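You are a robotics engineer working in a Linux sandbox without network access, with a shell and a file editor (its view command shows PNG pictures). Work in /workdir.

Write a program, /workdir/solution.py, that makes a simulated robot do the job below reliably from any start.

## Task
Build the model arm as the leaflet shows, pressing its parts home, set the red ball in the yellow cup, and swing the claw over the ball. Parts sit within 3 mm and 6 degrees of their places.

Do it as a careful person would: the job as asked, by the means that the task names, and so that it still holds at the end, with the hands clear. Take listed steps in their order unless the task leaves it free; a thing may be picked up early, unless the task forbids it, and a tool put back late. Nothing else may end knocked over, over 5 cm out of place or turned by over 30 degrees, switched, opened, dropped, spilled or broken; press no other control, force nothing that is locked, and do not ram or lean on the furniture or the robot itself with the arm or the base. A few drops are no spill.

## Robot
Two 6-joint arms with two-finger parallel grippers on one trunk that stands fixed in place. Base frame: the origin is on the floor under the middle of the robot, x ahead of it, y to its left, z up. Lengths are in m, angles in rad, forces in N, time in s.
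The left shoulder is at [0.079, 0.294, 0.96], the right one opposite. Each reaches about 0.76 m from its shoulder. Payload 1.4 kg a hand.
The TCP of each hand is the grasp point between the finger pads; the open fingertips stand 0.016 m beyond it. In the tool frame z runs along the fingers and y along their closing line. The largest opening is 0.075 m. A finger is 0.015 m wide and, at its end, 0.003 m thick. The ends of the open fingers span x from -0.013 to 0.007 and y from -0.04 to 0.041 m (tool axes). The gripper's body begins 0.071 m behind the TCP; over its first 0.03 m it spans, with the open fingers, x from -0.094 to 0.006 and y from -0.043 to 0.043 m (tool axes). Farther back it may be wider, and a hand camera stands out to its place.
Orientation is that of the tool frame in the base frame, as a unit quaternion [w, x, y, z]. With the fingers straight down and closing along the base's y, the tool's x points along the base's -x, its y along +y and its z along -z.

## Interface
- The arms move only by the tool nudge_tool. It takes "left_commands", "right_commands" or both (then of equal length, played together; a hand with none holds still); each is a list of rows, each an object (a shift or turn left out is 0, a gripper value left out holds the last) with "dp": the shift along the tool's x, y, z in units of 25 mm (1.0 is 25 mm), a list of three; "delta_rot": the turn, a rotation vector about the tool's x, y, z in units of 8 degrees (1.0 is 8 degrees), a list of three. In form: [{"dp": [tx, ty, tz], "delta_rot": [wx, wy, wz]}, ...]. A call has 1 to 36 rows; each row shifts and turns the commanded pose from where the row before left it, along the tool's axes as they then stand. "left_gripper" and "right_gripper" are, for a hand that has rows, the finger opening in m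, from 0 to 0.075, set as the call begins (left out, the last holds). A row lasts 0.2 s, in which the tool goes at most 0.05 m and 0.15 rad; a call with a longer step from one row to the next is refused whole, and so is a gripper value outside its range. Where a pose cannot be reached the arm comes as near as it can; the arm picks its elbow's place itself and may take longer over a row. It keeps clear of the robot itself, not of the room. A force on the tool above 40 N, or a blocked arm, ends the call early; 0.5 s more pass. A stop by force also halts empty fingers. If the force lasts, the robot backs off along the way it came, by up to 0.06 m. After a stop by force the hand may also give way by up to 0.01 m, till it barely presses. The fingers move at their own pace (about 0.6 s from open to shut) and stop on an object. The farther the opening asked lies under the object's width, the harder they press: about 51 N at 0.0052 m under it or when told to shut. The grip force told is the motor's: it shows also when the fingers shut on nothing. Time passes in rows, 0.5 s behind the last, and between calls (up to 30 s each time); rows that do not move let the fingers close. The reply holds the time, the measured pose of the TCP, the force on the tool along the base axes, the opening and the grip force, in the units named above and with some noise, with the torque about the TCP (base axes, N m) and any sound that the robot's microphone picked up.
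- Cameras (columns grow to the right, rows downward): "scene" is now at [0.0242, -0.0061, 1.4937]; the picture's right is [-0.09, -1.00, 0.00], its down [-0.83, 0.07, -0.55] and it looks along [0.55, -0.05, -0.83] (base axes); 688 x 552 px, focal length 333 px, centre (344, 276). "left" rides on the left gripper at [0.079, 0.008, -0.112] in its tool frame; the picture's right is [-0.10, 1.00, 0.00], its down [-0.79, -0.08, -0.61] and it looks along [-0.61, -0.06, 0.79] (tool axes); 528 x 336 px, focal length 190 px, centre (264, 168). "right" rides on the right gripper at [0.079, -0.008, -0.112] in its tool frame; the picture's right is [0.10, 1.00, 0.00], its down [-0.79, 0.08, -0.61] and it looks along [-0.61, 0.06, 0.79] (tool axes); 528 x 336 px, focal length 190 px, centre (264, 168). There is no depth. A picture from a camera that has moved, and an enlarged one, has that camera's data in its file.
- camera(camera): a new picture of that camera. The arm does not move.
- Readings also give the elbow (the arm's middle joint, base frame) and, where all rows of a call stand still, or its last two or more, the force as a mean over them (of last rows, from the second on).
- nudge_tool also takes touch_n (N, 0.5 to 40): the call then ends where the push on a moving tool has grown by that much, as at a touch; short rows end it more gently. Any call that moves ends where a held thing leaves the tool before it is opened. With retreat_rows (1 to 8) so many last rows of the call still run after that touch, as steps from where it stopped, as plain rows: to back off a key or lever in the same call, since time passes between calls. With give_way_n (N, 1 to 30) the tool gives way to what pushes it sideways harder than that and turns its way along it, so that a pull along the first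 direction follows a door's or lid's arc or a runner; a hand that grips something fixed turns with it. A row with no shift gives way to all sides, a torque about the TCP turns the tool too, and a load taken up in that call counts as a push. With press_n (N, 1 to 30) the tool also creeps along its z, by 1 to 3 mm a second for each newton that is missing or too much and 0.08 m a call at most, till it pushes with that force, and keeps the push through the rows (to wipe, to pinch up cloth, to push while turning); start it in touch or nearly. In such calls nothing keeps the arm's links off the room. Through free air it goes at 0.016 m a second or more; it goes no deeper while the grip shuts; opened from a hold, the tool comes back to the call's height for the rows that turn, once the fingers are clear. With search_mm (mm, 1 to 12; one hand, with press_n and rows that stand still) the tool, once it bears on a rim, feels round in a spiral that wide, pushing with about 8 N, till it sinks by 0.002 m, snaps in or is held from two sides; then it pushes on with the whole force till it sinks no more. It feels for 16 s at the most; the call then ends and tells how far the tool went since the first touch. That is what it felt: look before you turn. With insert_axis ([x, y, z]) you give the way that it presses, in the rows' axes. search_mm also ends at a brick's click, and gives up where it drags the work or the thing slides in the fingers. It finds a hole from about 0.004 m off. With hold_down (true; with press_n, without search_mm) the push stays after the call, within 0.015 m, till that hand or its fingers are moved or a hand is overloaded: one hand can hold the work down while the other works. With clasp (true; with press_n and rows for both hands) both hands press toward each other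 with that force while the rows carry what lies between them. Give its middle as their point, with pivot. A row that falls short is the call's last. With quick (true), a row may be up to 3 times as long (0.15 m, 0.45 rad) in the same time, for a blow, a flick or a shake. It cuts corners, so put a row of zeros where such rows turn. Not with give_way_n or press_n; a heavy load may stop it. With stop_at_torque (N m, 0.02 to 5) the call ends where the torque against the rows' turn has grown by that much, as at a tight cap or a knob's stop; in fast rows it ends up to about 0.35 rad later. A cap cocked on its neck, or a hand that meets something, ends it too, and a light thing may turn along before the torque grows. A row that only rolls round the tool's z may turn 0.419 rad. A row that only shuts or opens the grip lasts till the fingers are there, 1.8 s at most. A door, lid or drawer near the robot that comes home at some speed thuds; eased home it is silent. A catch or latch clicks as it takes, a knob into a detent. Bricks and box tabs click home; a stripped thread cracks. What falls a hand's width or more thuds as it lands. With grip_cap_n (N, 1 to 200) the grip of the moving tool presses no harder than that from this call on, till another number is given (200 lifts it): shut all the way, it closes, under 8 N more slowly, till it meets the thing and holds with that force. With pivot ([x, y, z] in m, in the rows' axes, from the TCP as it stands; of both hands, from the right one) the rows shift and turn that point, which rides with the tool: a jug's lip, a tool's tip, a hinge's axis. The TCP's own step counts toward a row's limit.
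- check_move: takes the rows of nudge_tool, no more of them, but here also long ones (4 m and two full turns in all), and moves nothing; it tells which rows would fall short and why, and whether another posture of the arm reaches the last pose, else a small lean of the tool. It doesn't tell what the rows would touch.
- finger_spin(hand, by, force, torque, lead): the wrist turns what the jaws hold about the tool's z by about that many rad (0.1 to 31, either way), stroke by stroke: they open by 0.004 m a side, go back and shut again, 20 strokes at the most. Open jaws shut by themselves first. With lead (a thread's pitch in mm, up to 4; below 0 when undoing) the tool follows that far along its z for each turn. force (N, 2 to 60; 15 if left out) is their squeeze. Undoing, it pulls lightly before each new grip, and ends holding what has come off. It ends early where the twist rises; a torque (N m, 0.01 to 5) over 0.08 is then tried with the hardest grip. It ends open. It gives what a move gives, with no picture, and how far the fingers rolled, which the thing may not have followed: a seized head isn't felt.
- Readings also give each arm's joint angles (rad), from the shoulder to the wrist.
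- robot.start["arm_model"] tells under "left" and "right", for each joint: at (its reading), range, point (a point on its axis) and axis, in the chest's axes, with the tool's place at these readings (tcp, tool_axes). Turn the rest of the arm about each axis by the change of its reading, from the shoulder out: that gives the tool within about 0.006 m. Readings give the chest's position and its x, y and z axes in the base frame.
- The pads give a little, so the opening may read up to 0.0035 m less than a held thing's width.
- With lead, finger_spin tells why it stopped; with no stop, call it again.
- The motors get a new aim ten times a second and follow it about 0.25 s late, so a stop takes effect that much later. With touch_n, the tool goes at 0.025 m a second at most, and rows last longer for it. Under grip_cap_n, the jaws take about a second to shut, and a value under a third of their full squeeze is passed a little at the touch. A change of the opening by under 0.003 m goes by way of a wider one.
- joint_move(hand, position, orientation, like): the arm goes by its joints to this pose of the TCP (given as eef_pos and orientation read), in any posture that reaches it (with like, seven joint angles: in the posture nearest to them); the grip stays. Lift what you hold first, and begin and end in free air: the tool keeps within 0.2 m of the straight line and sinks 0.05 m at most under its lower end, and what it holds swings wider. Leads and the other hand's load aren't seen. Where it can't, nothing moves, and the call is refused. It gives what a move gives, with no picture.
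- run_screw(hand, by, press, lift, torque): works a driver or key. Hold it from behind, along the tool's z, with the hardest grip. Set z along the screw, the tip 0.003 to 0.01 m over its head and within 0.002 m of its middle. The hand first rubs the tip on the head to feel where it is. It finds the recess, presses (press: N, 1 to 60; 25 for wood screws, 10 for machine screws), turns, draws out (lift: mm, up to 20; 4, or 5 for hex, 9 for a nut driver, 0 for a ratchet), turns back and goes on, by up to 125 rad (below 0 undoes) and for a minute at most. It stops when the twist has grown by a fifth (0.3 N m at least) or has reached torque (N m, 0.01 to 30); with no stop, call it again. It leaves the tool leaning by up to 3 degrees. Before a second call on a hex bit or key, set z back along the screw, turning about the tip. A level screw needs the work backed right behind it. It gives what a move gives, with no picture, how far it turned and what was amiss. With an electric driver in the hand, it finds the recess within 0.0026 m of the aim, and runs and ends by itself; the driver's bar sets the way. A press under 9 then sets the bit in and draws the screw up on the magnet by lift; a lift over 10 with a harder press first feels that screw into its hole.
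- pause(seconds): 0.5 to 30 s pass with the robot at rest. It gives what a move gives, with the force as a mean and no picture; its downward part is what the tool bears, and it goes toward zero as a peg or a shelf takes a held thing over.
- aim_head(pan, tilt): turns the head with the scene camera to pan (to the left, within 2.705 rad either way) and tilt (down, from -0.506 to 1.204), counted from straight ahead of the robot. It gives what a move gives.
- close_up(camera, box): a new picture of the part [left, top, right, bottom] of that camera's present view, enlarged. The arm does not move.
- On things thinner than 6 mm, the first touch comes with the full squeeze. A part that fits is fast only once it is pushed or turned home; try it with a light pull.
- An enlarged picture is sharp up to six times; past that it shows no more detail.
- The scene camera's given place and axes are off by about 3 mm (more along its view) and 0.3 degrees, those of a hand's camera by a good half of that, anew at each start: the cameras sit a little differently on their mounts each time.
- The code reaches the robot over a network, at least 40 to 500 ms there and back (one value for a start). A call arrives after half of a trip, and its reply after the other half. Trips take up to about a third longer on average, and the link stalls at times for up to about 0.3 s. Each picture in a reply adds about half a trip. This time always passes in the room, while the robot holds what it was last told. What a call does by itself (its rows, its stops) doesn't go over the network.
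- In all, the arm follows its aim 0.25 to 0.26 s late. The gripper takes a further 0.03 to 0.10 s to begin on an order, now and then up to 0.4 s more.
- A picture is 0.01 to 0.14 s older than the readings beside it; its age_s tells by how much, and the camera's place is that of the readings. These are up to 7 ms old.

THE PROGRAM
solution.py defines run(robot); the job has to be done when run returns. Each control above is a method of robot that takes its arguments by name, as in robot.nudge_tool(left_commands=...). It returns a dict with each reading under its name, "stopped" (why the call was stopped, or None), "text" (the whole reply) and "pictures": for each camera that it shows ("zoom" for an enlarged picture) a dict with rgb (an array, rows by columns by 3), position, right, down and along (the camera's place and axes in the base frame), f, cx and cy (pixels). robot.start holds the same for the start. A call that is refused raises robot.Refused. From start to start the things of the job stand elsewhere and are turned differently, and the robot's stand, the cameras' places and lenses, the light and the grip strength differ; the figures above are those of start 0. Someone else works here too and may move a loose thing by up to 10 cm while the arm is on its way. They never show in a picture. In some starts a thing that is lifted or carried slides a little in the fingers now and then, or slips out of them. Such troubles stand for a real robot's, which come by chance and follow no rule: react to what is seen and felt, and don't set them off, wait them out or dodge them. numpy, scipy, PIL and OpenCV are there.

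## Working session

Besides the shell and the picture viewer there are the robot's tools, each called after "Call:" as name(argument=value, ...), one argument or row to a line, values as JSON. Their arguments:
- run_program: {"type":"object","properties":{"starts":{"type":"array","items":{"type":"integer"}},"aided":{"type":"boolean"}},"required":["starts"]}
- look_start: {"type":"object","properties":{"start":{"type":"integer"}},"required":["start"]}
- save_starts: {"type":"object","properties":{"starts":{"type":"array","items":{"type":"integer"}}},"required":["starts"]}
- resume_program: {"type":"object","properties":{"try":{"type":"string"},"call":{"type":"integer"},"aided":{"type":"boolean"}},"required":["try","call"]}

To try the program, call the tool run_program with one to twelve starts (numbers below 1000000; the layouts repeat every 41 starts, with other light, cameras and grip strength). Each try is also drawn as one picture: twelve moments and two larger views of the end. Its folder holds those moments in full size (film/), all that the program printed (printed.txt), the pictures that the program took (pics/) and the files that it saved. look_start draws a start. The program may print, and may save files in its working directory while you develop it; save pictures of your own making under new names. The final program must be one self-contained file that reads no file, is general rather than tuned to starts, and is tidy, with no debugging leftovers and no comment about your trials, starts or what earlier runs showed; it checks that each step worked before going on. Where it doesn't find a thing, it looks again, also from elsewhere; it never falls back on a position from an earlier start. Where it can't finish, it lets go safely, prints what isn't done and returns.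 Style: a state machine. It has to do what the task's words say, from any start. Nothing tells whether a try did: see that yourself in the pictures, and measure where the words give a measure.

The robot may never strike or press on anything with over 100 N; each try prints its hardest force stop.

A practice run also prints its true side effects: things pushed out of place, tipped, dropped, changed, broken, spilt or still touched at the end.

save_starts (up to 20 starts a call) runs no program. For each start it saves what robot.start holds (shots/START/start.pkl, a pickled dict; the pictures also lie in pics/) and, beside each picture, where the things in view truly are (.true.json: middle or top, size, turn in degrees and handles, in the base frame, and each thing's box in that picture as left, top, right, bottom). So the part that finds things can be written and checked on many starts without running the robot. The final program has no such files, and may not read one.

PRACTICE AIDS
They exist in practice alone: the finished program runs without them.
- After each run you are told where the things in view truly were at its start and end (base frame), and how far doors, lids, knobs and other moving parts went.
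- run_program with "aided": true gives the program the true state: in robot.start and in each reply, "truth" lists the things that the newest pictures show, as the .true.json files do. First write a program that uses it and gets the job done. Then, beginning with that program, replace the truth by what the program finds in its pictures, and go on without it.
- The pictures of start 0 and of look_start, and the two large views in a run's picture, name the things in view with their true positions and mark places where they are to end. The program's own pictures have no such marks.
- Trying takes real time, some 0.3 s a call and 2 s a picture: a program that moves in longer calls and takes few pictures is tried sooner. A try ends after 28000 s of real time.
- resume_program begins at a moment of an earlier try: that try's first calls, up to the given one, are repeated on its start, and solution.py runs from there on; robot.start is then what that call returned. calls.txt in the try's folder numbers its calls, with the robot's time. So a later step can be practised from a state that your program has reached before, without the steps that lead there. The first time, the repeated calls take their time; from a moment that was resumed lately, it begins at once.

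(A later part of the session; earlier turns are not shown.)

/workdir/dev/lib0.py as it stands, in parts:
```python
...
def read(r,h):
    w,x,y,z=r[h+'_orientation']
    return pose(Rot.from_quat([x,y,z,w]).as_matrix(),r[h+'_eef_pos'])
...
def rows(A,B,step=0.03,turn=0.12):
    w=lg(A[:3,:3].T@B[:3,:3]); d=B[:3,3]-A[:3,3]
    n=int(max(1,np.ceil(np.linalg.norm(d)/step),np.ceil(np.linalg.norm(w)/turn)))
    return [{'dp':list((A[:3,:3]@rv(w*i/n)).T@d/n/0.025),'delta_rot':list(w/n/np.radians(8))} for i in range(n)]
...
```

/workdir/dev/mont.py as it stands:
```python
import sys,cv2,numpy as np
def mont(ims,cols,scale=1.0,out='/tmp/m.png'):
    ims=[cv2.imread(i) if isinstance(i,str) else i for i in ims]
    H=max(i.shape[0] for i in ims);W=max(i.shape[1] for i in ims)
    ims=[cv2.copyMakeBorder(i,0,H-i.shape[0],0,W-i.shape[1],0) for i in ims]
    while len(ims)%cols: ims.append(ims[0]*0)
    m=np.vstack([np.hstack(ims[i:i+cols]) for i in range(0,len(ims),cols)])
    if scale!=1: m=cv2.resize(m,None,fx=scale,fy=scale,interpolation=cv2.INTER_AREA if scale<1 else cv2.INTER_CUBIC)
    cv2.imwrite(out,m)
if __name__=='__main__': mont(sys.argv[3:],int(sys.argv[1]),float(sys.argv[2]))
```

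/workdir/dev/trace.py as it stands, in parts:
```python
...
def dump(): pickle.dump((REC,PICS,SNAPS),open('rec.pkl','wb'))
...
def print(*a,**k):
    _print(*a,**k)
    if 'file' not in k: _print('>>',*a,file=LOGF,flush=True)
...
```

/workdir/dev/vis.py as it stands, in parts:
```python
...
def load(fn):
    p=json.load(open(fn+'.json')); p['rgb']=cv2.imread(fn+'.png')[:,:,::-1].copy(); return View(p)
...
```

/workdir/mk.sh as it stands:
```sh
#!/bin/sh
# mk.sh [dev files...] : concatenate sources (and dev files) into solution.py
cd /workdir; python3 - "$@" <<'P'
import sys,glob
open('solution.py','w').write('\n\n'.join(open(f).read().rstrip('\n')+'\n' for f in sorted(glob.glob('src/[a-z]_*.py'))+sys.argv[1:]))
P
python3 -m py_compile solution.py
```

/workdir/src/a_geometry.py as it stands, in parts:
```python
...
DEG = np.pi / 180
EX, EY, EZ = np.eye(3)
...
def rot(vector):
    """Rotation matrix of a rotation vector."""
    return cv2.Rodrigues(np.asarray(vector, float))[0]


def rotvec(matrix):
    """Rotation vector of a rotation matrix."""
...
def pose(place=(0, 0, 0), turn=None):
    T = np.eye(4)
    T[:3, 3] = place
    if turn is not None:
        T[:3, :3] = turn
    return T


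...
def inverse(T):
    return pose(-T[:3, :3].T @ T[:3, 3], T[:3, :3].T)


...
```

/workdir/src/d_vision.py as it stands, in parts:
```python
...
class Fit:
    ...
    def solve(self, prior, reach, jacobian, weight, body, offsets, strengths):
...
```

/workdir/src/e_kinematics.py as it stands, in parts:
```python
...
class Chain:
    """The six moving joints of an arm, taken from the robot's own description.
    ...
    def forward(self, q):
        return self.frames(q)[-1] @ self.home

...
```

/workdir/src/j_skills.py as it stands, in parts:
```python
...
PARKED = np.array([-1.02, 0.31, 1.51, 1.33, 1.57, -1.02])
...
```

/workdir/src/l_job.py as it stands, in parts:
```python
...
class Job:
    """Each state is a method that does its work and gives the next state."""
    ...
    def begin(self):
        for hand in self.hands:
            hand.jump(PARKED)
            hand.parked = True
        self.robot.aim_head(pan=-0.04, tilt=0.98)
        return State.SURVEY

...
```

View /workdir/runs/024_start27/film.png

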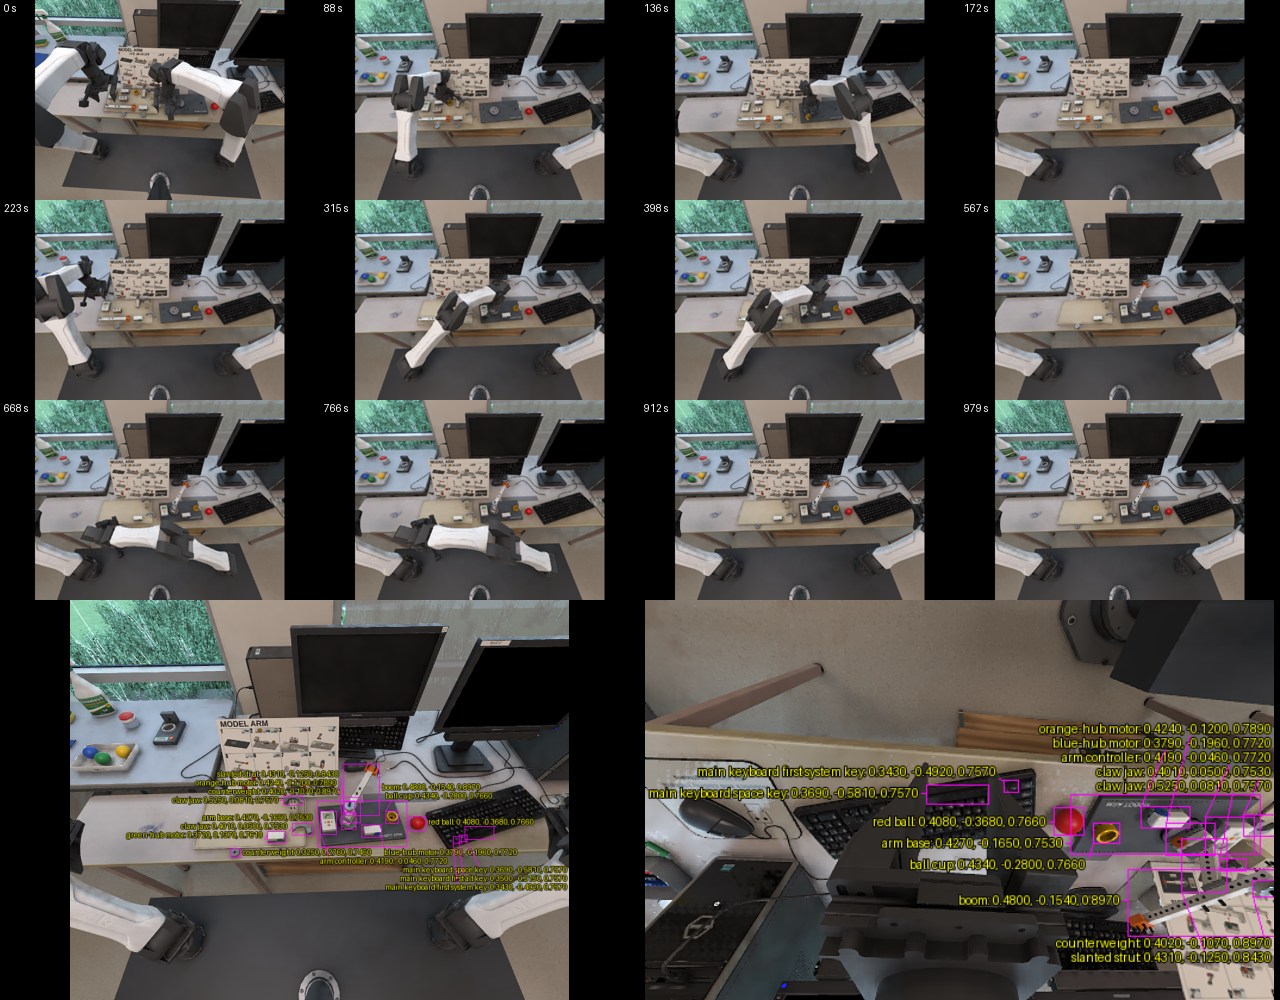

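```bash
cd /workdir; awk '/call 298 PICK/{p=1} /call 325/{p=0} p' runs/024_start27/log.txt | cut -c1-230; awk '/call 362 PICK/{p=1} /call 381/{p=0} p' runs/024_start27/log.txt | cut -c1-230;  awk '/call 387 PICK/{p=1} /call 409/{p=0} p' runs/024_start27/log.txt | cut -c1-230; cat src/e_kinematics.py
```

```text
== 558 call 298 PICK weight L(328,274,-0)t30/g48 c0.3 route 1.1
   567 r travel<park<hand_for n25 at [ 201.9 -602.6  966.6] miss [0.8 1.6 -3.4 | 0.8 0.5 0.0] w47.7 F [-0.7, 1.9, 0.0] 
   572 l travel<pick<pick n19 at [295.6 273.5 856.2] miss [-7.1 1.6 -5.2 | 0.1 1.8 0.0] w48.5 F [-0.1, 0.0, 0.8] 
     fit#80/248 find_self 15 [0.5 0.3 -0.4 | 0.1 -0.1 -0.1] m0.74 n294
     fit#80/249 find_part weight [-0.4 -0.1 -0.0 | 0.1 0.1 -0.1] m0.83 n130
     fit#80/250 find_part weight [-0.6 -0.1 0.2 | 0.3 0.3 -0.5] m0.84 n130
   574 l go<pick<pick n9 at [297.9 272.1 807.3] miss [14.1 2.4 -29.5 | 0.5 -0.7 0.4] w48.5 F [-0.1, -1.8, 2.5] 
     fit#81/251 find_self 15 [-4.0 -0.9 -1.9 | -0.0 0.7 -0.6] m0.73 n252
     fit#81/252 find_part weight [-0.5 -0.1 0.1 | -0.0 -0.1 -0.0] m0.68 n130
   576 l trim<pick<pick n3 at [302.5 272.9 807.7] miss [6.9 1.2 -27.8 | 1.0 1.6 0.3] w48.5 F [-1.0, -1.2, 1.8] 
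   577 l trim<pick<pick n3 at [302.3 272.8 807.6] miss [7.4 1.3 -27.7 | 0.8 1.4 0.4] w48.5 F [-0.9, -0.7, 3.0] 
   578 l trim<pick<pick n3 at [302.1 272.8 807.6] miss [7.5 1.3 -27.7 | 0.9 1.4 0.4] w48.5 F [-0.2, -0.8, 2.7] 
   579 l go<pick<pick n11 at [296.4 277.6 812. ] miss [24.0 -3.5 -61.8 | -0.2 0.7 0.3] w48.5 F [1.4, -1.8, 1.4] 
     fit#82/253 find_self 15 [-0.7 1.0 0.5 | 0.1 0.1 0.1] m0.73 n274
     fit#82/254 find_part weight [-0.5 0.2 0.2 | -0.0 -0.2 -0.0] m0.64 n130
   581 l trim<pick<pick n3 at [296.6 277.7 810.8] miss [13.4 -2.5 -64.5 | 0.3 3.0 -0.1] w48.5 F [1.2, -1.7, 0.7] 
   582 l trim<pick<pick n3 at [296.3 277.4 810.6] miss [13.8 -1.3 -64.3 | 0.4 2.9 0.1] w48.5 F [1.8, -1.6, 1.1] 
   582 l trim<pick<pick n3 at [296.1 277.7 810.5] miss [13.8 -1.9 -64.2 | 0.3 2.7 -0.0] w48.5 F [2.0, -0.9, 0.4] 
!! Trouble: the left hand stays 65 mm short of the weight
>> Trouble: the left hand stays 65 mm short of the weight.
== 582 call 312 RECOVER  
   584 l relax<withdraw<recover n4 at [274.4 284.2 864.6]  w48.5 F [0.6, -1.0, -2.2] 
   585 l go<withdraw<recover n10 at [281.  283.  863.7] miss [-22.2 1.4 46.5 | 0.2 1.3 0.1] w48.5 F [0.4, -1.0, -2.4] 
== 585 call 314 SURVEY  
   590 l travel<park<look_at_desk n20 at [226.7 600.9 899.7] miss [-20.3 -1.9 60.6 | 1.8 -0.2 1.3] w48.5 F [1.2, 1.3, -0.3] 
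  world leaf(627,114,131) boar(443,228,33) ball(408,-372,26) gree(375,136,20) weig(328,274,6) jaw(402,48,14) jaw(526,78,18) missing [] swing 54.7
== 648 call 362 PICK weight R(327,274,-0)t50/g48 c1.4 route 3.6
   658 l travel<park<hand_for n19 at [207.7 611.2 943.8] miss [-1.4 -12.2 15.8 | -0.1 -1.1 -0.1] w75.0 F [0.8, 2.9, 1.4] 
   668 r travel<pick<pick n37 at [263.8 252.5 856.9] miss [6.9 0.9 -22.5 | -0.8 0.2 -1.1] w47.7 F [-1.7, -6.3, 0.5] 
     fit#96/264 find_self 15 [1.1 3.7 3.7 | 0.8 -0.2 -0.1] m0.11 n326
     fit#96/265 find_self 15 [20.5 -7.3 14.4 | -0.6 -3.1 -1.6] m0.15 n270
!! Trouble: the right camera does not show things where they were seen
>> Trouble: the right camera does not show things where they were seen.
== 668 call 367 RECOVER  
   670 r relax<withdraw<recover n4 at [262.8 254.4 858.8]  w47.7 F [0.0, 6.8, -0.9] 
   673 r go<withdraw<recover n9 at [238.1 250.3 914.3] miss [3.3 -4.8 -16.4 | -2.1 0.7 0.0] w47.7 F [-0.1, -1.2, -0.5] 
== 673 call 369 SURVEY  
   682 r travel<park<look_at_desk n36 at [ 202.4 -608.9  950.7] miss [0.3 7.8 12.5 | -1.3 0.5 0.8] w47.7 F [0.3, -1.7, 0.7] 
  world leaf(627,114,131) boar(443,228,33) ball(408,-372,26) gree(375,136,20) jaw(402,48,14) jaw(526,78,18) weig(328,274,5) missing [] swing 54.8
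== 698 call 387 PICK weight L(327,274,-0)t38/g48 c1.3 route 4.5
   711 l travel<pick<pick n17 at [282.6 273.7 845. ] miss [-3.5 0.2 0.4 | 0.3 0.6 -0.1] w47.9 F [-1.9, 0.2, -0.6] 
     fit#102/267 find_self 15 [2.0 -0.5 0.5 | 0.1 -0.4 -0.3] m0.72 n285
     fit#102/268 find_part weight [-0.5 -0.2 0.1 | 0.1 -0.1 -0.0] m0.75 n130
     fit#102/269 find_part weight [-0.9 -0.1 0.4 | 0.3 -0.1 0.1] m0.77 n130
   712 l go<pick<pick n8 at [275.4 272.8 822.9] miss [32.2 0.9 -47.1 | 0.7 -3.4 0.2] w47.9 F [-1.4, -1.5, 3.5] 
     fit#103/270 find_self 15 [-1.4 0.3 -1.0 | 0.1 0.3 -0.1] m0.19 n324
     fit#103/271 find_self 15 [-7.2 0.2 -4.0 | 0.0 1.4 -0.4] m0.69 n336
     fit#103/272 find_part weight [-0.4 0.2 0.1 | 0.1 -0.0 0.0] m0.68 n130
   714 l trim<pick<pick n3 at [268.  274.  821.1] miss [27.3 0.2 -38.6 | 0.6 -2.5 1.3] w47.9 F [3.4, -0.9, 0.9] 
   715 l trim<pick<pick n3 at [264.5 275.5 818.9] miss [28.6 -1.1 -37.8 | 0.9 -3.5 0.7] w47.9 F [4.0, -0.9, -1.0] 
   716 l trim<pick<pick n3 at [264.3 275.3 818.9] miss [28.6 -0.6 -38.3 | 0.6 -3.4 0.9] w47.9 F [5.1, -0.8, -0.7] 
   717 l go<pick<pick n14 at [260.1 275.7 818. ] miss [58.3 -1.7 -68.3 | 0.1 -4.9 0.1] w47.9 F [4.3, -0.7, -0.6] 
     fit#104/273 find_self 15 [2.9 -0.5 1.9 | -0.2 -0.5 0.1] m0.07 n400
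     fit#104/274 find_self 15 [7.1 -5.2 5.7 | -0.7 -1.2 -0.6] m0.11 n377
!! Trouble: the left camera does not show things where they were seen
>> Trouble: the left camera does not show things where they were seen.
== 717 call 396 RECOVER  
   718 l relax<withdraw<recover n4 at [269.4 275.1 819.3]  w47.9 F [3.7, -0.7, -0.6] 
   720 l go<withdraw<recover n9 at [265.4 275.2 846.4] miss [-13.2 -0.2 17.5 | -0.9 2.7 -1.0] w47.9 F [0.9, 2.8, -3.5] 
== 720 call 398 SURVEY  
   725 l travel<park<look_at_desk n21 at [204.  599.1 936.7] miss [2.1 -0.2 23.0 | 2.2 3.5 -0.9] w47.9 F [3.2, 4.2, 1.6] 
  world leaf(627,114,131) boar(443,228,33) ball(408,-372,26) gree(375,136,20) jaw(402,48,14) jaw(526,78,18) weig(328,274,6) missing [] swing 54.8
# ---------------------------------------------------------------------------------------------
# Kinematics of one arm: turn, shoulder, elbow, wrist pitch, wrist yaw, roll
# ---------------------------------------------------------------------------------------------

class Chain:
    """The six moving joints of an arm, taken from the robot's own description.

    The whole arm stands off by shift, and the limits of its joints by bias.
    """

    def __init__(self, start, hand):
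        model = start["arm_model"][hand]
        chest = EZ * start["chest position"][2]
        axes, points, limits, T = [], [], [], np.eye(4)
        for axis, point, angle, limit in zip(model["axis"], model["point"], model["at"], model["range"]):
            if any(axis):
                axis, point = unit(np.array(axis)), chest + point
                axes.append(np.round(T[:3, :3] @ axis))
                points.append(apply(T, point))
                limits.append(limit)
                T = T @ twist(np.r_[0, 0, 0, -angle * axis], point)
        self.axes, self.points, self.limits = np.array(axes), np.array(points), np.array(limits)
        self.home = pose(apply(T, chest + model["tcp"]), np.round(T[:3, :3] @ np.array(model["tool_axes"]).T))
        self.wrist = apply(inverse(self.home), (self.points[5, 0], *self.points[4, 1:]))
        self.lengths = np.diff(self.points[1:5, 2])
        self.forearm = self.points[3] - self.points[2]
        self.shift, self.bias = np.zeros(3), np.zeros(6)

    def frames(self, q):
        """The motion of each link away from where it is with all joints at zero."""
        frames = [pose(self.shift)]
        for axis, point, angle in zip(self.axes, self.points, q):
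            turn = rot(axis * angle)
            frames.append(frames[-1] @ pose(point - turn @ point, turn))
        return frames

    def forward(self, q):
        return self.frames(q)[-1] @ self.home

    def spine(self, q):
        """Points along the forearm and the wrist."""
        frames = self.frames(q)
        elbow, pitch, yaw = (apply(frames[i], self.points[i]) for i in (2, 3, 4))
        return np.r_[np.linspace(elbow, pitch, 5), [yaw]]

    def jacobian(self, q, point=None):
        frames = self.frames(q)
        point = apply(frames[-1], self.home[:3, 3]) if point is None else point
        axes = np.array([T[:3, :3] @ axis for T, axis in zip(frames, self.axes)])
        pivots = np.array([apply(T, pivot) for T, pivot in zip(frames, self.points)])
        return np.r_[np.cross(axes, point - pivots).T, axes.T]

    def solve(self, T):
        """Elbow-up joint angles for one or many poses, and the room (rad) left to the nearest limit."""
        along = T[..., :3, 2]
        wrist = T[..., :3, :3] @ self.wrist + T[..., :3, 3] - self.points[0] - self.shift
        heading = np.arctan2(wrist[..., 1], wrist[..., 0])
        cos, sin = np.cos(heading), np.sin(heading)
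        outward, sideways = along[..., 0] * cos + along[..., 1] * sin, along[..., 1] * cos - along[..., 0] * sin
        pitch = np.arctan2(-outward, -along[..., 2]) + np.pi
        shoulder = self.points[1] - self.points[0]
        ahead = np.hypot(wrist[..., 0], wrist[..., 1]) - shoulder[0] - self.lengths[2] * np.sin(pitch)
        up = wrist[..., 2] - shoulder[2] - self.lengths[2] * np.cos(pitch)
        upper, lower = self.lengths[0], norm(self.forearm)
        stretch = (ahead ** 2 + up ** 2 - upper ** 2 - lower ** 2) / (2 * upper * lower)
        bend = np.arccos(np.clip(stretch, -1, 1))
        lift = np.arctan2(ahead, up) - np.arctan2(lower * np.sin(bend), upper + lower * np.cos(bend))
        elbow = bend - np.arctan2(self.forearm[0], self.forearm[2])
        hinge = np.stack([cos * np.cos(pitch), sin * np.cos(pitch), -np.sin(pitch)], -1)
        side = self.home[1, 2]
        roll = np.arctan2(-(hinge * T[..., :3, 1]).sum(-1), (hinge * T[..., :3, 0]).sum(-1))
        q = np.stack([heading * self.axes[0, 2], lift, elbow, pitch - lift - elbow,
                      np.arccos(np.clip(side * sideways, -1, 1)), roll * side * self.axes[5, 1]], -1)
        room = np.minimum(q - self.bias - self.limits[:, 0], self.limits[:, 1] - q + self.bias).min(-1)
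        room = np.minimum(room, np.minimum(bend - 0.3, np.sin(q[..., 4]) - 0.3))
        return q, np.where(stretch > 1, -stretch, room)
```

```bash
cd /workdir; ls runs/024_start27 | grep -v '^v[0-9]' ; sed -n '298,316p' runs/024_start27/calls.txt | cut -c1-300; export OMP_NUM_THREADS=1; cat > /tmp/a.py <<'E'
exec(open('dev/vis.py').read())
REC,PICS,SN=pickle.load(open('runs/024_start27/rec.pkl','rb'))
np.set_printoptions(precision=3,suppress=True,linewidth=200)
st=pickle.load(open('shots/0/start.pkl','rb')); ch=Chain(st,'left'); print(ch.limits, ch.points, ch.lengths)
for p in PICS:
    if 79<=p[0]<=125: print(p[0],p[1],'read',p[2],'aim-read',p[3]-p[2],p[8])
E
python3 /tmp/a.py
```

```text
calls.txt
film
film.png
log.txt
pics
printed.txt
rec.pkl
solution.py
298 558.0 s close_up
299 566.9 s nudge_tool
300 567.9 s joint_move
301 572.4 s nudge_tool
302 572.6 s close_up
303 574.5 s nudge_tool
304 574.7 s close_up
305 575.9 s nudge_tool
306 576.9 s nudge_tool
307 577.9 s nudge_tool
308 579.2 s nudge_tool
309 579.5 s close_up
310 580.6 s nudge_tool
311 581.5 s nudge_tool
312 582.5 s nudge_tool
313 584.2 s nudge_tool
314 585.2 s nudge_tool
315 590.2 s nudge_tool
316 591.1 s joint_move
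[[-2.583  3.019]
 [-1.536  2.059]
 [ 0.035  3.054]
 [-1.536  1.536]
 [ 0.035  3.107]
 [-2.059  2.059]] [[ 0.06   0.3    0.919]
 [ 0.08   0.3    0.96 ]
 [ 0.08   0.3    1.224]
 [ 0.02   0.3    1.469]
 [-0.019  0.3    1.543]
 [ 0.02   0.265  1.543]] [0.264 0.245 0.074]
79 right read [0.52  0.426 1.383 1.174 1.643 0.347] aim-read [ 0.003  0.002 -0.016 -0.002 -0.002 -0.008] 557.8
80 left read [ 0.148 -0.414  2.676  0.305  1.643  0.037] aim-read [-0.004  0.006  0.002  0.006 -0.007 -0.003] 572.4
81 left read [ 0.143 -0.191  2.756  0.047  1.625  0.02 ] aim-read [-0.01   0.199  0.012 -0.231  0.005 -0.009] 574.5
82 left read [ 0.131 -0.24   2.779  0.059  1.627 -0.003] aim-read [-0.002  0.45  -0.003 -0.438  0.007  0.003] 579.2
83 left read [-0.046  0.054  1.903  1.129  1.596  0.983] aim-read [ 0.005  0.014 -0.007  0.018  0.     0.006] 606.4
84 left read [-0.046  0.054  1.903  1.129  1.596  0.983] aim-read [ 0.005  0.014 -0.007  0.018  0.     0.006] 606.4
85 left read [-0.046  0.054  1.903  1.129  1.596  0.983] aim-read [ 0.005  0.014 -0.007  0.018  0.     0.006] 606.4
86 left read [-0.046  0.054  1.903  1.129  1.596  0.983] aim-read [ 0.005  0.014 -0.007  0.018  0.     0.006] 606.4
87 left read [-0.046  0.054  1.903  1.129  1.596  0.983] aim-read [ 0.005  0.014 -0.007  0.018  0.     0.006] 606.4
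88 left read [ 0.16  -0.389  2.686  0.292  1.664  0.051] aim-read [-0.003  0.004 -0.007  0.008  0.001  0.005] 616.6
89 left read [ 0.137 -0.177  2.746  0.086  1.661  0.034] aim-read [ 0.002  0.202  0.012 -0.269 -0.008  0.001] 618.5
90 left read [ 0.113 -0.228  2.788  0.1    1.635 -0.004] aim-read [ 0.021  0.449 -0.018 -0.477  0.002  0.033] 623.3
91 left read [ 0.108  0.154  1.803  1.132  1.586 -0.049] aim-read [-0.004  0.017 -0.015  0.015 -0.014 -0.009] 648.0
92 left read [ 0.108  0.154  1.803  1.132  1.586 -0.049] aim-read [-0.004  0.017 -0.015  0.015 -0.014 -0.009] 648.0
93 left read [ 0.108  0.154  1.803  1.132  1.586 -0.049] aim-read [-0.004  0.017 -0.015  0.015 -0.014 -0.009] 648.0
94 left read [ 0.108  0.154  1.803  1.132  1.586 -0.049] aim-read [-0.004  0.017 -0.015  0.015 -0.014 -0.009] 648.0
95 left read [ 0.108  0.154  1.803  1.132  1.586 -0.049] aim-read [-0.004  0.017 -0.015  0.015 -0.014 -0.009] 648.0
96 right read [1.372 0.963 1.021 0.554 2.277 0.779] aim-read [-0.009  0.063 -0.037 -0.008  0.002  0.009] 668.4
97 left read [ 0.263  0.04   1.913  1.131  1.548 -1.113] aim-read [-0.007  0.027 -0.02   0.017  0.021  0.002] 698.1
98 left read [ 0.263  0.04   1.913  1.131  1.548 -1.113] aim-read [-0.007  0.027 -0.02   0.017  0.021  0.002] 698.1
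99 left read [ 0.263  0.04   1.913  1.131  1.548 -1.113] aim-read [-0.007  0.027 -0.02   0.017  0.021  0.002] 698.1
100 left read [ 0.263  0.04   1.913  1.131  1.548 -1.113] aim-read [-0.007  0.027 -0.02   0.017  0.021  0.002] 698.1
101 left read [ 0.263  0.04   1.913  1.131  1.548 -1.113] aim-read [-0.007  0.027 -0.02   0.017  0.021  0.002] 698.1
102 left read [ 0.184 -0.574  2.85   0.178  1.69   0.08 ] aim-read [ 0.004  0.014 -0.013  0.002 -0.005  0.001] 710.6
103 left read [ 0.184 -0.463  2.875  0.105  1.677  0.079] aim-read [-0.015  0.45   0.043 -0.561  0.003 -0.02 ] 712.3
104 left read [ 0.188 -0.513  2.909  0.171  1.68   0.079] aim-read [-0.035  0.755  0.016 -0.844  0.003 -0.038] 716.6
105 left read [-0.035  0.058  1.92   1.138  1.595  0.988] aim-read [-0.     0.016 -0.022  0.017 -0.007 -0.001] 739.6
106 left read [-0.035  0.058  1.92   1.138  1.595  0.988] aim-read [-0.     0.016 -0.022  0.017 -0.007 -0.001] 739.6
107 left read [-0.035  0.058  1.92   1.138  1.595  0.988] aim-read [-0.     0.016 -0.022  0.017 -0.007 -0.001] 739.6
108 left read [-0.035  0.058  1.92   1.138  1.595  0.988] aim-read [-0.     0.016 -0.022  0.017 -0.007 -0.001] 739.6
109 left read [-0.035  0.058  1.92   1.138  1.595  0.988] aim-read [-0.     0.016 -0.022  0.017 -0.007 -0.001] 739.6
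110 right read [1.367 0.968 1.005 0.575 2.272 0.783] aim-read [-0.006  0.075 -0.038 -0.018  0.008  0.012] 761.5
111 left read [ 0.115  0.135  1.81   1.158  1.59  -0.062] aim-read [-0.     0.016 -0.005  0.011 -0.004  0.001] 791.9
112 left read [ 0.115  0.135  1.81   1.158  1.59  -0.062] aim-read [-0.     0.016 -0.005  0.011 -0.004  0.001] 791.9
113 left read [ 0.115  0.135  1.81   1.158  1.59  -0.062] aim-read [-0.     0.016 -0.005  0.011 -0.004  0.001] 791.9
114 left read [ 0.176 -0.423  2.702  0.315  1.675  0.081] aim-read [ 0.003  0.012 -0.005  0.009 -0.    -0.003] 802.8
115 left read [ 0.167 -0.204  2.768  0.099  1.668  0.067] aim-read [-0.004  0.22   0.006 -0.285  0.002 -0.006] 804.8
116 left read [ 0.158 -0.248  2.801  0.147  1.635  0.043] aim-read [-0.009  0.47  -0.02  -0.529  0.036  0.006] 809.3
117 left read [ 0.276  0.073  1.912  1.128  1.589 -1.108] aim-read [-0.006  0.017 -0.013  0.018  0.023  0.006] 832.2
118 left read [ 0.276  0.073  1.912  1.128  1.589 -1.108] aim-read [-0.006  0.017 -0.013  0.018  0.023  0.006] 832.2
119 left read [ 0.276  0.073  1.912  1.128  1.589 -1.108] aim-read [-0.006  0.017 -0.013  0.018  0.023  0.006] 832.2
120 left read [ 0.276  0.073  1.912  1.128  1.589 -1.108] aim-read [-0.006  0.017 -0.013  0.018  0.023  0.006] 832.2
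121 left read [ 0.276  0.073  1.912  1.128  1.589 -1.108] aim-read [-0.006  0.017 -0.013  0.018  0.023  0.006] 832.2
122 left read [ 0.167 -0.376  2.693  0.291  1.707  0.085] aim-read [ 0.003  0.013 -0.012  0.007 -0.015 -0.003] 845.2
123 left read [ 0.157 -0.174  2.74   0.114  1.693  0.078] aim-read [ 0.002  0.215  0.03  -0.318 -0.007 -0.014] 847.0
124 left read [ 0.151 -0.147  2.777  0.207  1.69   0.053] aim-read [-0.     0.38   0.004 -0.602 -0.013  0.001] 853.1
125 left read [-0.019  0.056  1.913  1.136  1.572  1.008] aim-read [ 0.002  0.02  -0.016  0.013  0.02   0.002] 874.7
```

```bash
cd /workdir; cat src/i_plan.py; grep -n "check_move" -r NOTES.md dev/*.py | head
```

```text
# ---------------------------------------------------------------------------------------------
# Planning: clearance, grasps and ways through the air
# ---------------------------------------------------------------------------------------------

class Scene:
    """Obstacles above a floor: convex solids, each with its planes, its skin and its bounding box.

    Distances are told only up to far.
    """

    def __init__(self, bodies, floor=-np.inf, far=0.04):
        self.floor, self.far, self.planes, self.skins, boxes = floor, far, [], [], []
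        for body, solid in ((body, solid) for body in bodies for solid in body.shape.solids):
            normals, corners = solid["normals"] @ body.T[:3, :3].T, apply(body.T, solid["corners"])
            self.planes.append(np.column_stack([normals, solid["offsets"] + normals @ body.T[:3, 3]]))
            self.skins.append(np.column_stack([apply(body.T, solid["skin"][:, :3]), solid["skin"][:, 3]]))
            boxes.append([corners.min(0) - solid["fillet"], corners.max(0) + solid["fillet"]])
        self.low, self.high = np.array(boxes).reshape(-1, 2, 3).swapaxes(0, 1)

    def narrowed(self, level=-np.inf):
        """The scene for close work, with only what stands out over a level."""
        scene = copy.copy(self)
        scene.far, scene.floor = 12 * MM, self.floor if level < self.floor else -np.inf
        scene.high = np.where(self.high[:, 2:] > level, self.high, -np.inf)
        return scene

    def near(self, points, radius):
        """The solids near some points, and the box in which they count."""
        low, high = points.min(0) - radius - self.far, points.max(0) + radius + self.far
        return np.flatnonzero(((self.low < high) & (self.high > low)).all(1)), low, high

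    def distance(self, points, radii, near=None):
        """Least distance of some small spheres from the obstacles."""
        near = self.near(points, radii.max())[0] if near is None else near
        bottoms = points[:, 2] - radii
        least = min(self.far, bottoms.min() - self.floor)
        if len(near):
            planes, some = [self.planes[i] for i in near], bottoms <= self.high[near, 2].max() + self.far
            firsts, planes = np.cumsum([0] + list(map(len, planes[:-1]))), np.concatenate(planes)
            heights = np.maximum.reduceat(points[some] @ planes[:, :3].T - planes[:, 3], firsts, axis=1)
            least = (heights - radii[some, None]).min(initial=least)
        return least

    def clearance(self, body):
        points, radii = skin(body), body.shape.skin[:, 3]
        near, low, high = self.near(points, radii.max())
        least = self.distance(points, radii, near)
        if len(near):
            theirs = np.concatenate([self.skins[i] for i in near])
            theirs = theirs[((theirs[:, :3] + theirs[:, 3:] > low) & (theirs[:, :3] - theirs[:, 3:] < high)).all(1)]
            least = (body.shape.distance(apply(inverse(body.T), theirs[:, :3])) - theirs[:, 3]).min(initial=least)
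        return least

    def leaves_room(self, body, slack):
        cores = apply(body.T, [solid["middle"] for solid in body.shape.solids])
        return self.distance(cores, np.zeros(len(cores))) > 0 and self.clearance(body) > -slack

    def hand_clearance(self, T, opening, hopeless=-np.inf):
        """Clearance of a gripper, with more allowed for the parts far from its fingertips."""
        least = np.inf
        for body, allowance in zip(gripper(T, opening), (0, 0, 4 * MM, 5 * MM)):
            if least > hopeless:
                least = min(least, self.clearance(body) - allowance)
        return least

    def arm_clearance(self, chain, q):
        spine = chain.spine(q)
        return self.distance(spine, np.full(len(spine), LIMB.ball))


def backed(T, distance):
    """The tool drawn back along its fingers."""
    T = T.copy()
    T[..., :3, 3] -= distance * T[..., :3, 2]
    return T


def raised(T, height):
    T = T.copy()
    T[..., 2, 3] += height
    return T


def outer(T, share=1.0):
    """The pose from which a grasp is approached."""
    return raised(backed(T, share * 0.03), share * 0.02)


def reach_cost(chain, poses, rise=12 * MM, least=0.06):
    """Cost of working at each pose, by the room that the joints have left there and above."""
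    q, room = chain.solve(np.array([poses, raised(poses, rise), outer(poses)]))
    room = room.min(0)
    cost = 3 * np.maximum(1 - room / 0.3, 0) ** 2 + 0.1 * np.abs(q[0, ..., 5]) + 1.5 * (1 + poses[..., 2, 2]) ** 2
    return np.where(room > least, cost, np.inf)


def squeeze_cost(clearance, least=1 * MM):
    return np.inf if clearance < least else 4 * max(1 - clearance / (7 * MM), 0) ** 2


class Hold:
    """A grasp of a part that is at a pose, with the tool's pose T and what it costs an arm there."""

    def __init__(self, arm, grasp, part, T, cost=0.0, gape=None):
        self.arm, self.grasp, self.part, self.T, self.cost, self.gape = arm, grasp, part, T, cost, gape

    def check(self, scene, itself, gaps, least):
        """Add the cost of passing the obstacles, for the best of the gaps beside the part."""
        T, best = raised(self.T, 2.5 * MM), np.inf
        whole, beside = scene.narrowed(), scene.narrowed(itself.low[:, 2].min() + 4 * MM)
        for spare, price in gaps:
            if price >= best:
                break
            gape = min(self.grasp.width + 2 * spare, 0.075)
            price += 0.5 * squeeze_cost(whole.hand_clearance(T, gape, least), least)
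            cost = 0.0
            for share in (0, 0.4, 1.0):
                if price + cost < best:
                    cost = max(cost, squeeze_cost(beside.hand_clearance(outer(T, share), gape, least), least))
            if price + cost < best and itself.hand_clearance(self.T, gape, least) > least:
                best, self.gape = price + cost, gape
        if best < np.inf and scene.arm_clearance(self.arm.chain, self.arm.chain.solve(self.T)[0]) < least:
            best = np.inf
        self.cost += best


class Manner:
    """How a part may be held: the gaps beside it, and the leans and swivels of the tool, each with a cost.

    A tool that is askew squares the part to its pads as it shuts, and lets it settle as it opens.
    Only a narrow part swivels between the pads; a wide one jams. A bold manner does with less margin.
    """

    def __init__(self, gaps, leans=(0,), swivels=(0,), bold=False):
        self.gaps, self.bold = [(spare * MM, cost) for spare, cost in gaps], bold
        self.askew = [(rot(EX * lean * DEG), rot(EZ * swivel * DEG), abs(lean) / 8 + abs(swivel) / 10)
                      for lean, swivel in itertools.product(leans, swivels)]


GAPS = [(9, 0.0), (5, 0.4), (3, 1.0)]
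TAKING = {False: Manner([(9, 0.0), (5, 0.8)], (0, -12, 12), (0, -20, 20)),
          True: Manner(GAPS, (0, -12, 12, -22, 22), (0, -12, 12, -24, 24, -34, 34), True)}
LAYING = {bold: Manner(GAPS, (0, -14, 14), bold=bold) for bold in (False, True)}
FITTING = {bold: Manner(GAPS, bold=bold) for bold in (False, True)}
PASSING_GAPS = (6 * MM, 9 * MM)


def lowest(shape, T):
    return (apply(T, shape.skin[:, :3])[:, 2] - shape.skin[:, 3]).min()


def best_hold(arm, grasp, kind, T, scene, manner, rise=12 * MM):
    """The best way to have a part at T in a grasp, or None."""
    if (T @ grasp.T)[2, 2] > -0.2 and len(kind.turns) == 1:
        return None
    askew = manner.askew if len(kind.turns) == 1 and kind.shape.radius < 0.08 else manner.askew[:1]
    askew = [each for each in askew if grasp.width < 32 * MM or each[1][0, 0] == 1]
    ways = [(T @ turn, *each) for turn in kind.turns for each in askew]
    tools = np.array([part @ grasp.T for part, *_ in ways])
    for tool, (_, lean, swivel, _) in zip(tools, ways):
        tip = apply(tool, 10 * MM * EZ)
        tool[:3, :3] = swivel @ tool[:3, :3] @ lean
        tool[:3, 3] = tip - 10 * MM * tool[:3, 2]
    least_room, least_gap = (0.02, -1.5 * MM) if grasp.taken or manner.bold else (0.06, 1 * MM)
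    costs = reach_cost(arm.chain, tools, rise, least_room) + [each[-1] for each in ways]
    costs[tools[:, 2, 2] > -0.4] = np.inf
    best, itself = None, None
    for index in np.argsort(costs):
        if costs[index] >= (best.cost - 0.2 if best else np.inf):
            break
        itself = itself or Scene([Body("", kind.shape, T)], far=7 * MM)
        part, tool = ways[index][0], tools[index]
        if manner is LAYING[manner.bold]:
            tool = raised(tool, lowest(kind.shape, part) - lowest(kind.shape, tool @ inverse(grasp.T)))
        hold = Hold(arm, grasp, part, tool, costs[index])
        hold.check(scene, itself, manner.gaps, least_gap)
        if hold.cost < (best.cost if best else np.inf):
            best = hold
    return best


def eased(corners, stride=0.085):
    """Joint angles along a chain of straight legs, with a gentle start and end."""
    corners = np.array(corners)
    lengths = np.abs(np.diff(corners, axis=0) * (1, 1, 1, 0.7, 0.7, 0.65)).max(1) + 1e-9
    marks = np.r_[0, np.cumsum(lengths)]
    count = int(marks[-1] / stride) + 3
    pace = np.minimum(np.minimum(np.arange(count), np.arange(count)[::-1]) + 1, 3.0)
    stops = np.cumsum(pace) / pace.sum() * marks[-1]
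    return np.array([np.interp(stops, marks, corners[:, joint]) for joint in range(6)]).T


def way(arm, goal, scene):
    """A path of joint angles to the goal on which the arm and its load keep clear of the scene."""
    def clearance(q):
        T = arm.chain.forward(q)
        least = min(scene.hand_clearance(T, arm.opening), scene.arm_clearance(arm.chain, q))
        return min(least, scene.clearance(arm.load.at(T @ arm.grip))) if arm.load else least

    def lifted(q, by):
        return np.clip(q + by, arm.chain.limits[:, 0] + 0.08, arm.chain.limits[:, 1] - 0.08)

    lifts = np.array([(0, 0, 0, 0, 0, 0), (0, -0.12, 0, 0.06, 0, 0), (0, -0.28, 0.08, 0.1, 0, 0),
                      (0, -0.5, 0.22, 0.15, 0, 0), (0, -0.8, 0.45, 0.15, 0, 0)])
    ends = np.array([arm.q, goal])
    at_ends = np.array([clearance(q) for q in ends]) - 1 * MM
    best = (-np.inf, None)
    for first, second in sorted(itertools.product(range(len(lifts)), repeat=2), key=sum):
        corners = [arm.q, lifted(arm.q, lifts[first]), lifted(goal, lifts[second]), goal]
        samples, worst = eased(corners, 0.05), np.inf
        for q in samples[np.argsort(np.arange(len(samples)) % 5)]:
            wanted = min(0.025, *(at_ends + 0.05 * np.linalg.norm(ends - q, axis=1)))
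            worst = min(worst, clearance(q) - wanted)
            if worst <= best[0]:
                break
        if worst > best[0]:
            best = (worst, corners)
        if worst >= 0:
            break
    if best[0] < -0.02:
        raise Trouble(f"there is no free way for the {arm.hand} arm")
    return eased(best[1])
```

```bash
cd /workdir; cat > dev/probe.py <<'E'
import pickle,time
def run(robot):
    job=Job(robot); job.begin()
    def check(hand,Ts):
        last=hand.chain.forward(hand.aim); rows=[]
        for T in Ts:
            local=inverse(last)@T; rows.append({"dp":(local[:3,3]/.025).tolist(),"delta_rot":(rotvec(local[:3,:3])/(8*DEG)).tolist()}); last=T
        return robot.check_move(**{hand.hand+'_commands':rows})
    L,R=job.hands
    for h,qs in ((L,[(.148,-.414,2.676,.305,1.643,.037)]),(L,[(.148,-.414,2.676,.305,1.643,.037),(.133,.008,2.768,-.184,1.63,.01),(.13,.21,2.776,-.38,1.63,0)]),(R,[(.6,.4,1.4,1.2,1.6,0),(1.363,1.026,.984,.546,2.28,.79)]),(L,[(.13,.21,2.776,-.38,1.63,0)])):
        r=check(h,[h.chain.forward(np.array(q)) for q in qs]); print({k:v for k,v in r.items() if k!='pictures'})
E
./mk.sh dev/probe.py
```

```text
(no output)
```

Call:
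run_program(
  starts=[0],
  aided=true,
)

```text
start 0: the program ran to its end; ended at 6 s after 7 calls; force stops 0; side effects: none; picture: runs/025_start0/film.png
truly, at the start (base frame, m): arm base middle [0.517, -0.199, 0.753], turned -85.0 degrees; counterweight middle [0.419, 0.149, 0.745], turned 146.0 degrees; claw jaw middle [0.602, 0.028, 0.779], turned -90.0 degrees; counterweight middle [0.474, 0.013, 0.75], turned -90.0 degrees; claw jaw middle [0.427, 0.033, 0.757], turned 38.0 degrees; red ball middle [0.512, -0.41, 0.766], turned -107.0 degrees; arm controller middle [0.575, 0.33, 0.761], turned -90.0 degrees; blue-hub motor middle [0.606, 0.242, 0.761], turned -90.0 degrees; ball cup middle [0.545, 0.155, 0.755], turned -90.0 degrees; orange-hub motor middle [0.554, 0.239, 0.766], turned -90.0 degrees; slanted strut middle [0.608, 0.147, 0.787], turned -90.0 degrees; boom middle [0.476, 0.252, 0.767], turned -90.0 degrees; green-hub motor middle [0.472, 0.087, 0.761], turned -90.0 degrees; turntable middle [0.514, -0.154, 0.766], turned to 0.0 degrees (shut 0.0, open 100.0); arm parts board middle [0.54, 0.18, 0.774], turned -90.0 degrees; arm leaflet middle [0.745, 0.068, 0.873], turned -90.0 degrees
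truly, at the end (base frame, m): arm base middle [0.517, -0.199, 0.753], turned -85.0 degrees; counterweight middle [0.419, 0.149, 0.745], turned 146.0 degrees; claw jaw middle [0.602, 0.028, 0.779], turned -90.0 degrees; counterweight middle [0.474, 0.013, 0.75], turned -90.0 degrees; claw jaw middle [0.427, 0.033, 0.757], turned 38.0 degrees; red ball middle [0.512, -0.41, 0.766], turned -107.0 degrees; arm controller middle [0.575, 0.33, 0.761], turned -90.0 degrees; blue-hub motor middle [0.606, 0.242, 0.761], turned -90.0 degrees; ball cup middle [0.545, 0.155, 0.755], turned -90.0 degrees; orange-hub motor middle [0.554, 0.239, 0.766], turned -90.0 degrees; slanted strut middle [0.608, 0.147, 0.787], turned -90.0 degrees; boom middle [0.476, 0.252, 0.767], turned -90.0 degrees; green-hub motor middle [0.472, 0.087, 0.761], turned -90.0 degrees; main keyboard first system key middle [0.443, -0.542, 0.757], slid to -0.0 (shut 0.0, open 0.004); main keyboard first alt key middle [0.45, -0.565, 0.757], slid to -0.0 (shut 0.0, open 0.004); main keyboard first control key middle [0.437, -0.519, 0.757], slid to -0.0 (shut 0.0, open 0.004)
truly, parts that move: turntable turns from 0 (shut) to 100 (open) degrees: 0 at the start, 0 to 0 on the way, 0 at the end; main keyboard first control key slides from 0 (shut) to 4 (open) mm: -0 at the start, -0 to -0 on the way, -0 at the end; main keyboard first shift key slides from 0 (shut) to 4 (open) mm: -0 at the start, -0 to -0 on the way, -0 at the end; main keyboard letter a key slides from 0 (shut) to 4 (open) mm: -0 at the start, -0 to -0 on the way, -0 at the end; main keyboard first system key slides from 0 (shut) to 4 (open) mm: -0 at the start, -0 to -0 on the way, -0 at the end; main keyboard first alt key slides from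 0 (shut) to 4 (open) mm: -0 at the start, -0 to -0 on the way, -0 at the end
 the arm reaches the last pose)", 'truth': [{'name': 'arm base', 'centre': [0.517, -0.199, 0.753], 'size': [0.3, 0.16, 0.026], 'yaw': -85.0, 'tilt': 0, 'foot_top_z': [0.74, 0.766]}, {'name': 'counterweight', 'centre': [0.419, 0.149, 0.745], 'size': [0.03, 0.029, 0.011], 'yaw': 146.0, 'tilt': 0, 'foot_top_z': [0.74, 0.751]}, {'name': 'claw jaw', 'centre': [0.602, 0.028, 0.779], 'size': [0.024, 0.046, 0.067], 'yaw': -90.0, 'tilt': 2, 'foot_top_z': [0.745, 0.814]}, {'name': 'counterweight', 'centre': [0.474, 0.013, 0.75], 'size': [0.03, 0.029, 0.011], 'yaw': -90.0, 'tilt': 0, 'foot_top_z': [0.745, 0.756]}, {'name': 'claw jaw', 'centre': [0.427, 0.033, 0.757], 'size': [0.024, 0.046, 0.067], 'yaw': 38.0, 'tilt': 102, 'foot_top_z': [0.732, 0.781]}, {'name': 'red ball', 'centre': [0.512, -0.41, 0.766], 'size': [0.052, 0.052, 0.052], 'yaw': -107.0, 'tilt': 27, 'foot_top_z': [0.727, 0.805]}, {'name': 'arm controller', 'centre': [0.575, 0.33, 0.761], 'size': [0.048, 0.076, 0.032], 'yaw': -90.0, 'tilt': 0, 'foot_top_z': [0.745, 0.777]}, {'name': 'blue-hub motor', 'centre': [0.606, 0.242, 0.761], 'size': [0.06, 0.028, 0.032], 'yaw': -90.0, 'tilt': 0, 'foot_top_z': [0.745, 0.777]}, {'name': 'ball cup', 'centre': [0.545, 0.155, 0.755], 'size': [0.04, 0.04, 0.02], 'yaw': -90.0, 'tilt': 0, 'foot_top_z': [0.745, 0.765]}, {'name': 'orange-hub motor', 'centre': [0.554, 0.239, 0.766], 'size': [0.06, 0.028, 0.042], 'yaw': -90.0, 'tilt': 0, 'foot_top_z': [0.745, 0.787]}, {'name': 'slanted strut', 'centre': [0.608, 0.147, 0.787], 'size': [0.065, 0.024, 0.085], 'yaw': -90.0, 'tilt': 0, 'foot_top_z': [0.745, 0.83]}, {'name': 'boom', 'centre': [0.476, 0.252, 0.767], 'size': [0.214, 0.044, 0.044], 'yaw': -90.0, 'tilt': 0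, 'foot_top_z': [0.745, 0.789]}, {'name': 'green-hub motor', 'centre': [0.472, 0.087, 0.761], 'size': [0.06, 0.028, 0.032], 'yaw': -90.0, 'tilt': 0, 'foot_top_z': [0.745, 0.777]}, {'name': 'main keyboard first control key', 'centre': [0.437, -0.519, 0.757], 'handles': [[0.437, -0.519, 0.761]], 'moves': 'slides', 'axis': [0.0, 0.0, -1.0], 'now': -0.0, 'shut_open': [0.0, 0.004]}, {'name': 'main keyboard first shift key', 'centre': [0.458, -0.523, 0.757], 'handles': [[0.458, -0.523, 0.761]], 'moves': 'slides', 'axis': [0.0, 0.0, -1.0], 'now': -0.0, 'shut_open': [0.0, 0.004]}, {'name': 'main keyboard letter a key', 'centre': [0.482, -0.539, 0.757], 'handles': [[0.482, -0.539, 0.761]], 'moves': 'slides', 'axis': [0.0, 0.0, -1.0], 'now': -0.0, 'shut_open': [0.0, 0.004]}]}
```

```bash
cd /workdir; sed "s/, 'truth'.*//" runs/025_start0/printed.txt | cut -c1-1200
```

```text
{'stopped': None, 'text': 'every row is in reach', 'every row is in reach': ''
{'stopped': None, 'text': "left hand would fall short: row 2, 3 (row 2: the arm would meet the robot's body; short by 0.025 m and 0.017 rad; another posture of the arm reaches the last pose)", 'left hand would fall short': "row 2, 3 (row 2: the arm would meet the robot's body; short by 0.025 m and 0.017 rad; another posture of the arm reaches the last pose)"
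{'stopped': None, 'text': "right hand would fall short: row 2 (row 2: the arm would meet the robot's body; short by 0.027 m and 0.052 rad; no clear posture reaches the last pose from here; it does with the tool turned by [0.052, 0.209, 0.14] rad about the base axes)", 'right hand would fall short': "row 2 (row 2: the arm would meet the robot's body; short by 0.027 m and 0.052 rad; no clear posture reaches the last pose from here; it does with the tool turned by [0.052, 0.209, 0.14] rad about the base axes)"
{'stopped': None, 'text': "left hand would fall short: row 1 (row 1: the arm would meet the robot's body; short by 0.08 m and 0.122 rad; another posture of the arm reaches the last pose)", 'left hand would fall short': "row 1 (row 1: the arm would meet the robot's body; short by 0.08 m and 0.122 rad; another posture of the arm reaches the last pose)"
```

```bash
cd /workdir; cat > dev/probe.py <<'E'
import pickle,time,os
def run(robot):
    job=Job(robot); job.begin()
    rng=np.random.default_rng(int(os.getcwd().split('start')[-1]))
    def check(hand,Ts):
        last=hand.chain.forward(hand.aim); rows=[]
        for T in Ts:
            local=inverse(last)@T; rows.append({"dp":(local[:3,3]/.025).tolist(),"delta_rot":(rotvec(local[:3,:3])/(8*DEG)).tolist()}); last=T
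        return robot.check_move(**{hand.hand+'_commands':rows})['text']
    out=[]; t0=time.time()
    while len(out)<900 and time.time()-t0<700:
        h=job.hands[rng.integers(2)]
        p=np.array([rng.uniform(.2,.55),rng.uniform(-.6,.6),.745+.3*rng.random()**2])
        tilt=rng.uniform(0,85)*DEG; az=rng.uniform(0,6.283)
        T=pose(p,rot(EZ*az)@rot(EY*(np.pi-tilt))@rot(EZ*rng.uniform(0,6.283)))
        q,room=h.chain.solve(T)
        if room<0: continue
        if not(q[2]>2.25 or q[0]>.85 or rng.random()<.1): continue
        S=np.array([np.clip(q[0],-1,.6),.3,1.5,1.2,1.57,q[5]])
        qs=np.r_[np.linspace(PARKED,S,7)[1:],np.linspace(S,q,21)[1:]]
        try: text=check(h,[h.chain.forward(x) for x in qs])
        except robot.Refused as e: text='refused '+str(e)
        out.append((h.hand,qs,text))
    pickle.dump(out,open('probe.pkl','wb')); print(len(out),time.time()-t0)
E
./mk.sh dev/probe.py
```

```text
(no output)
```

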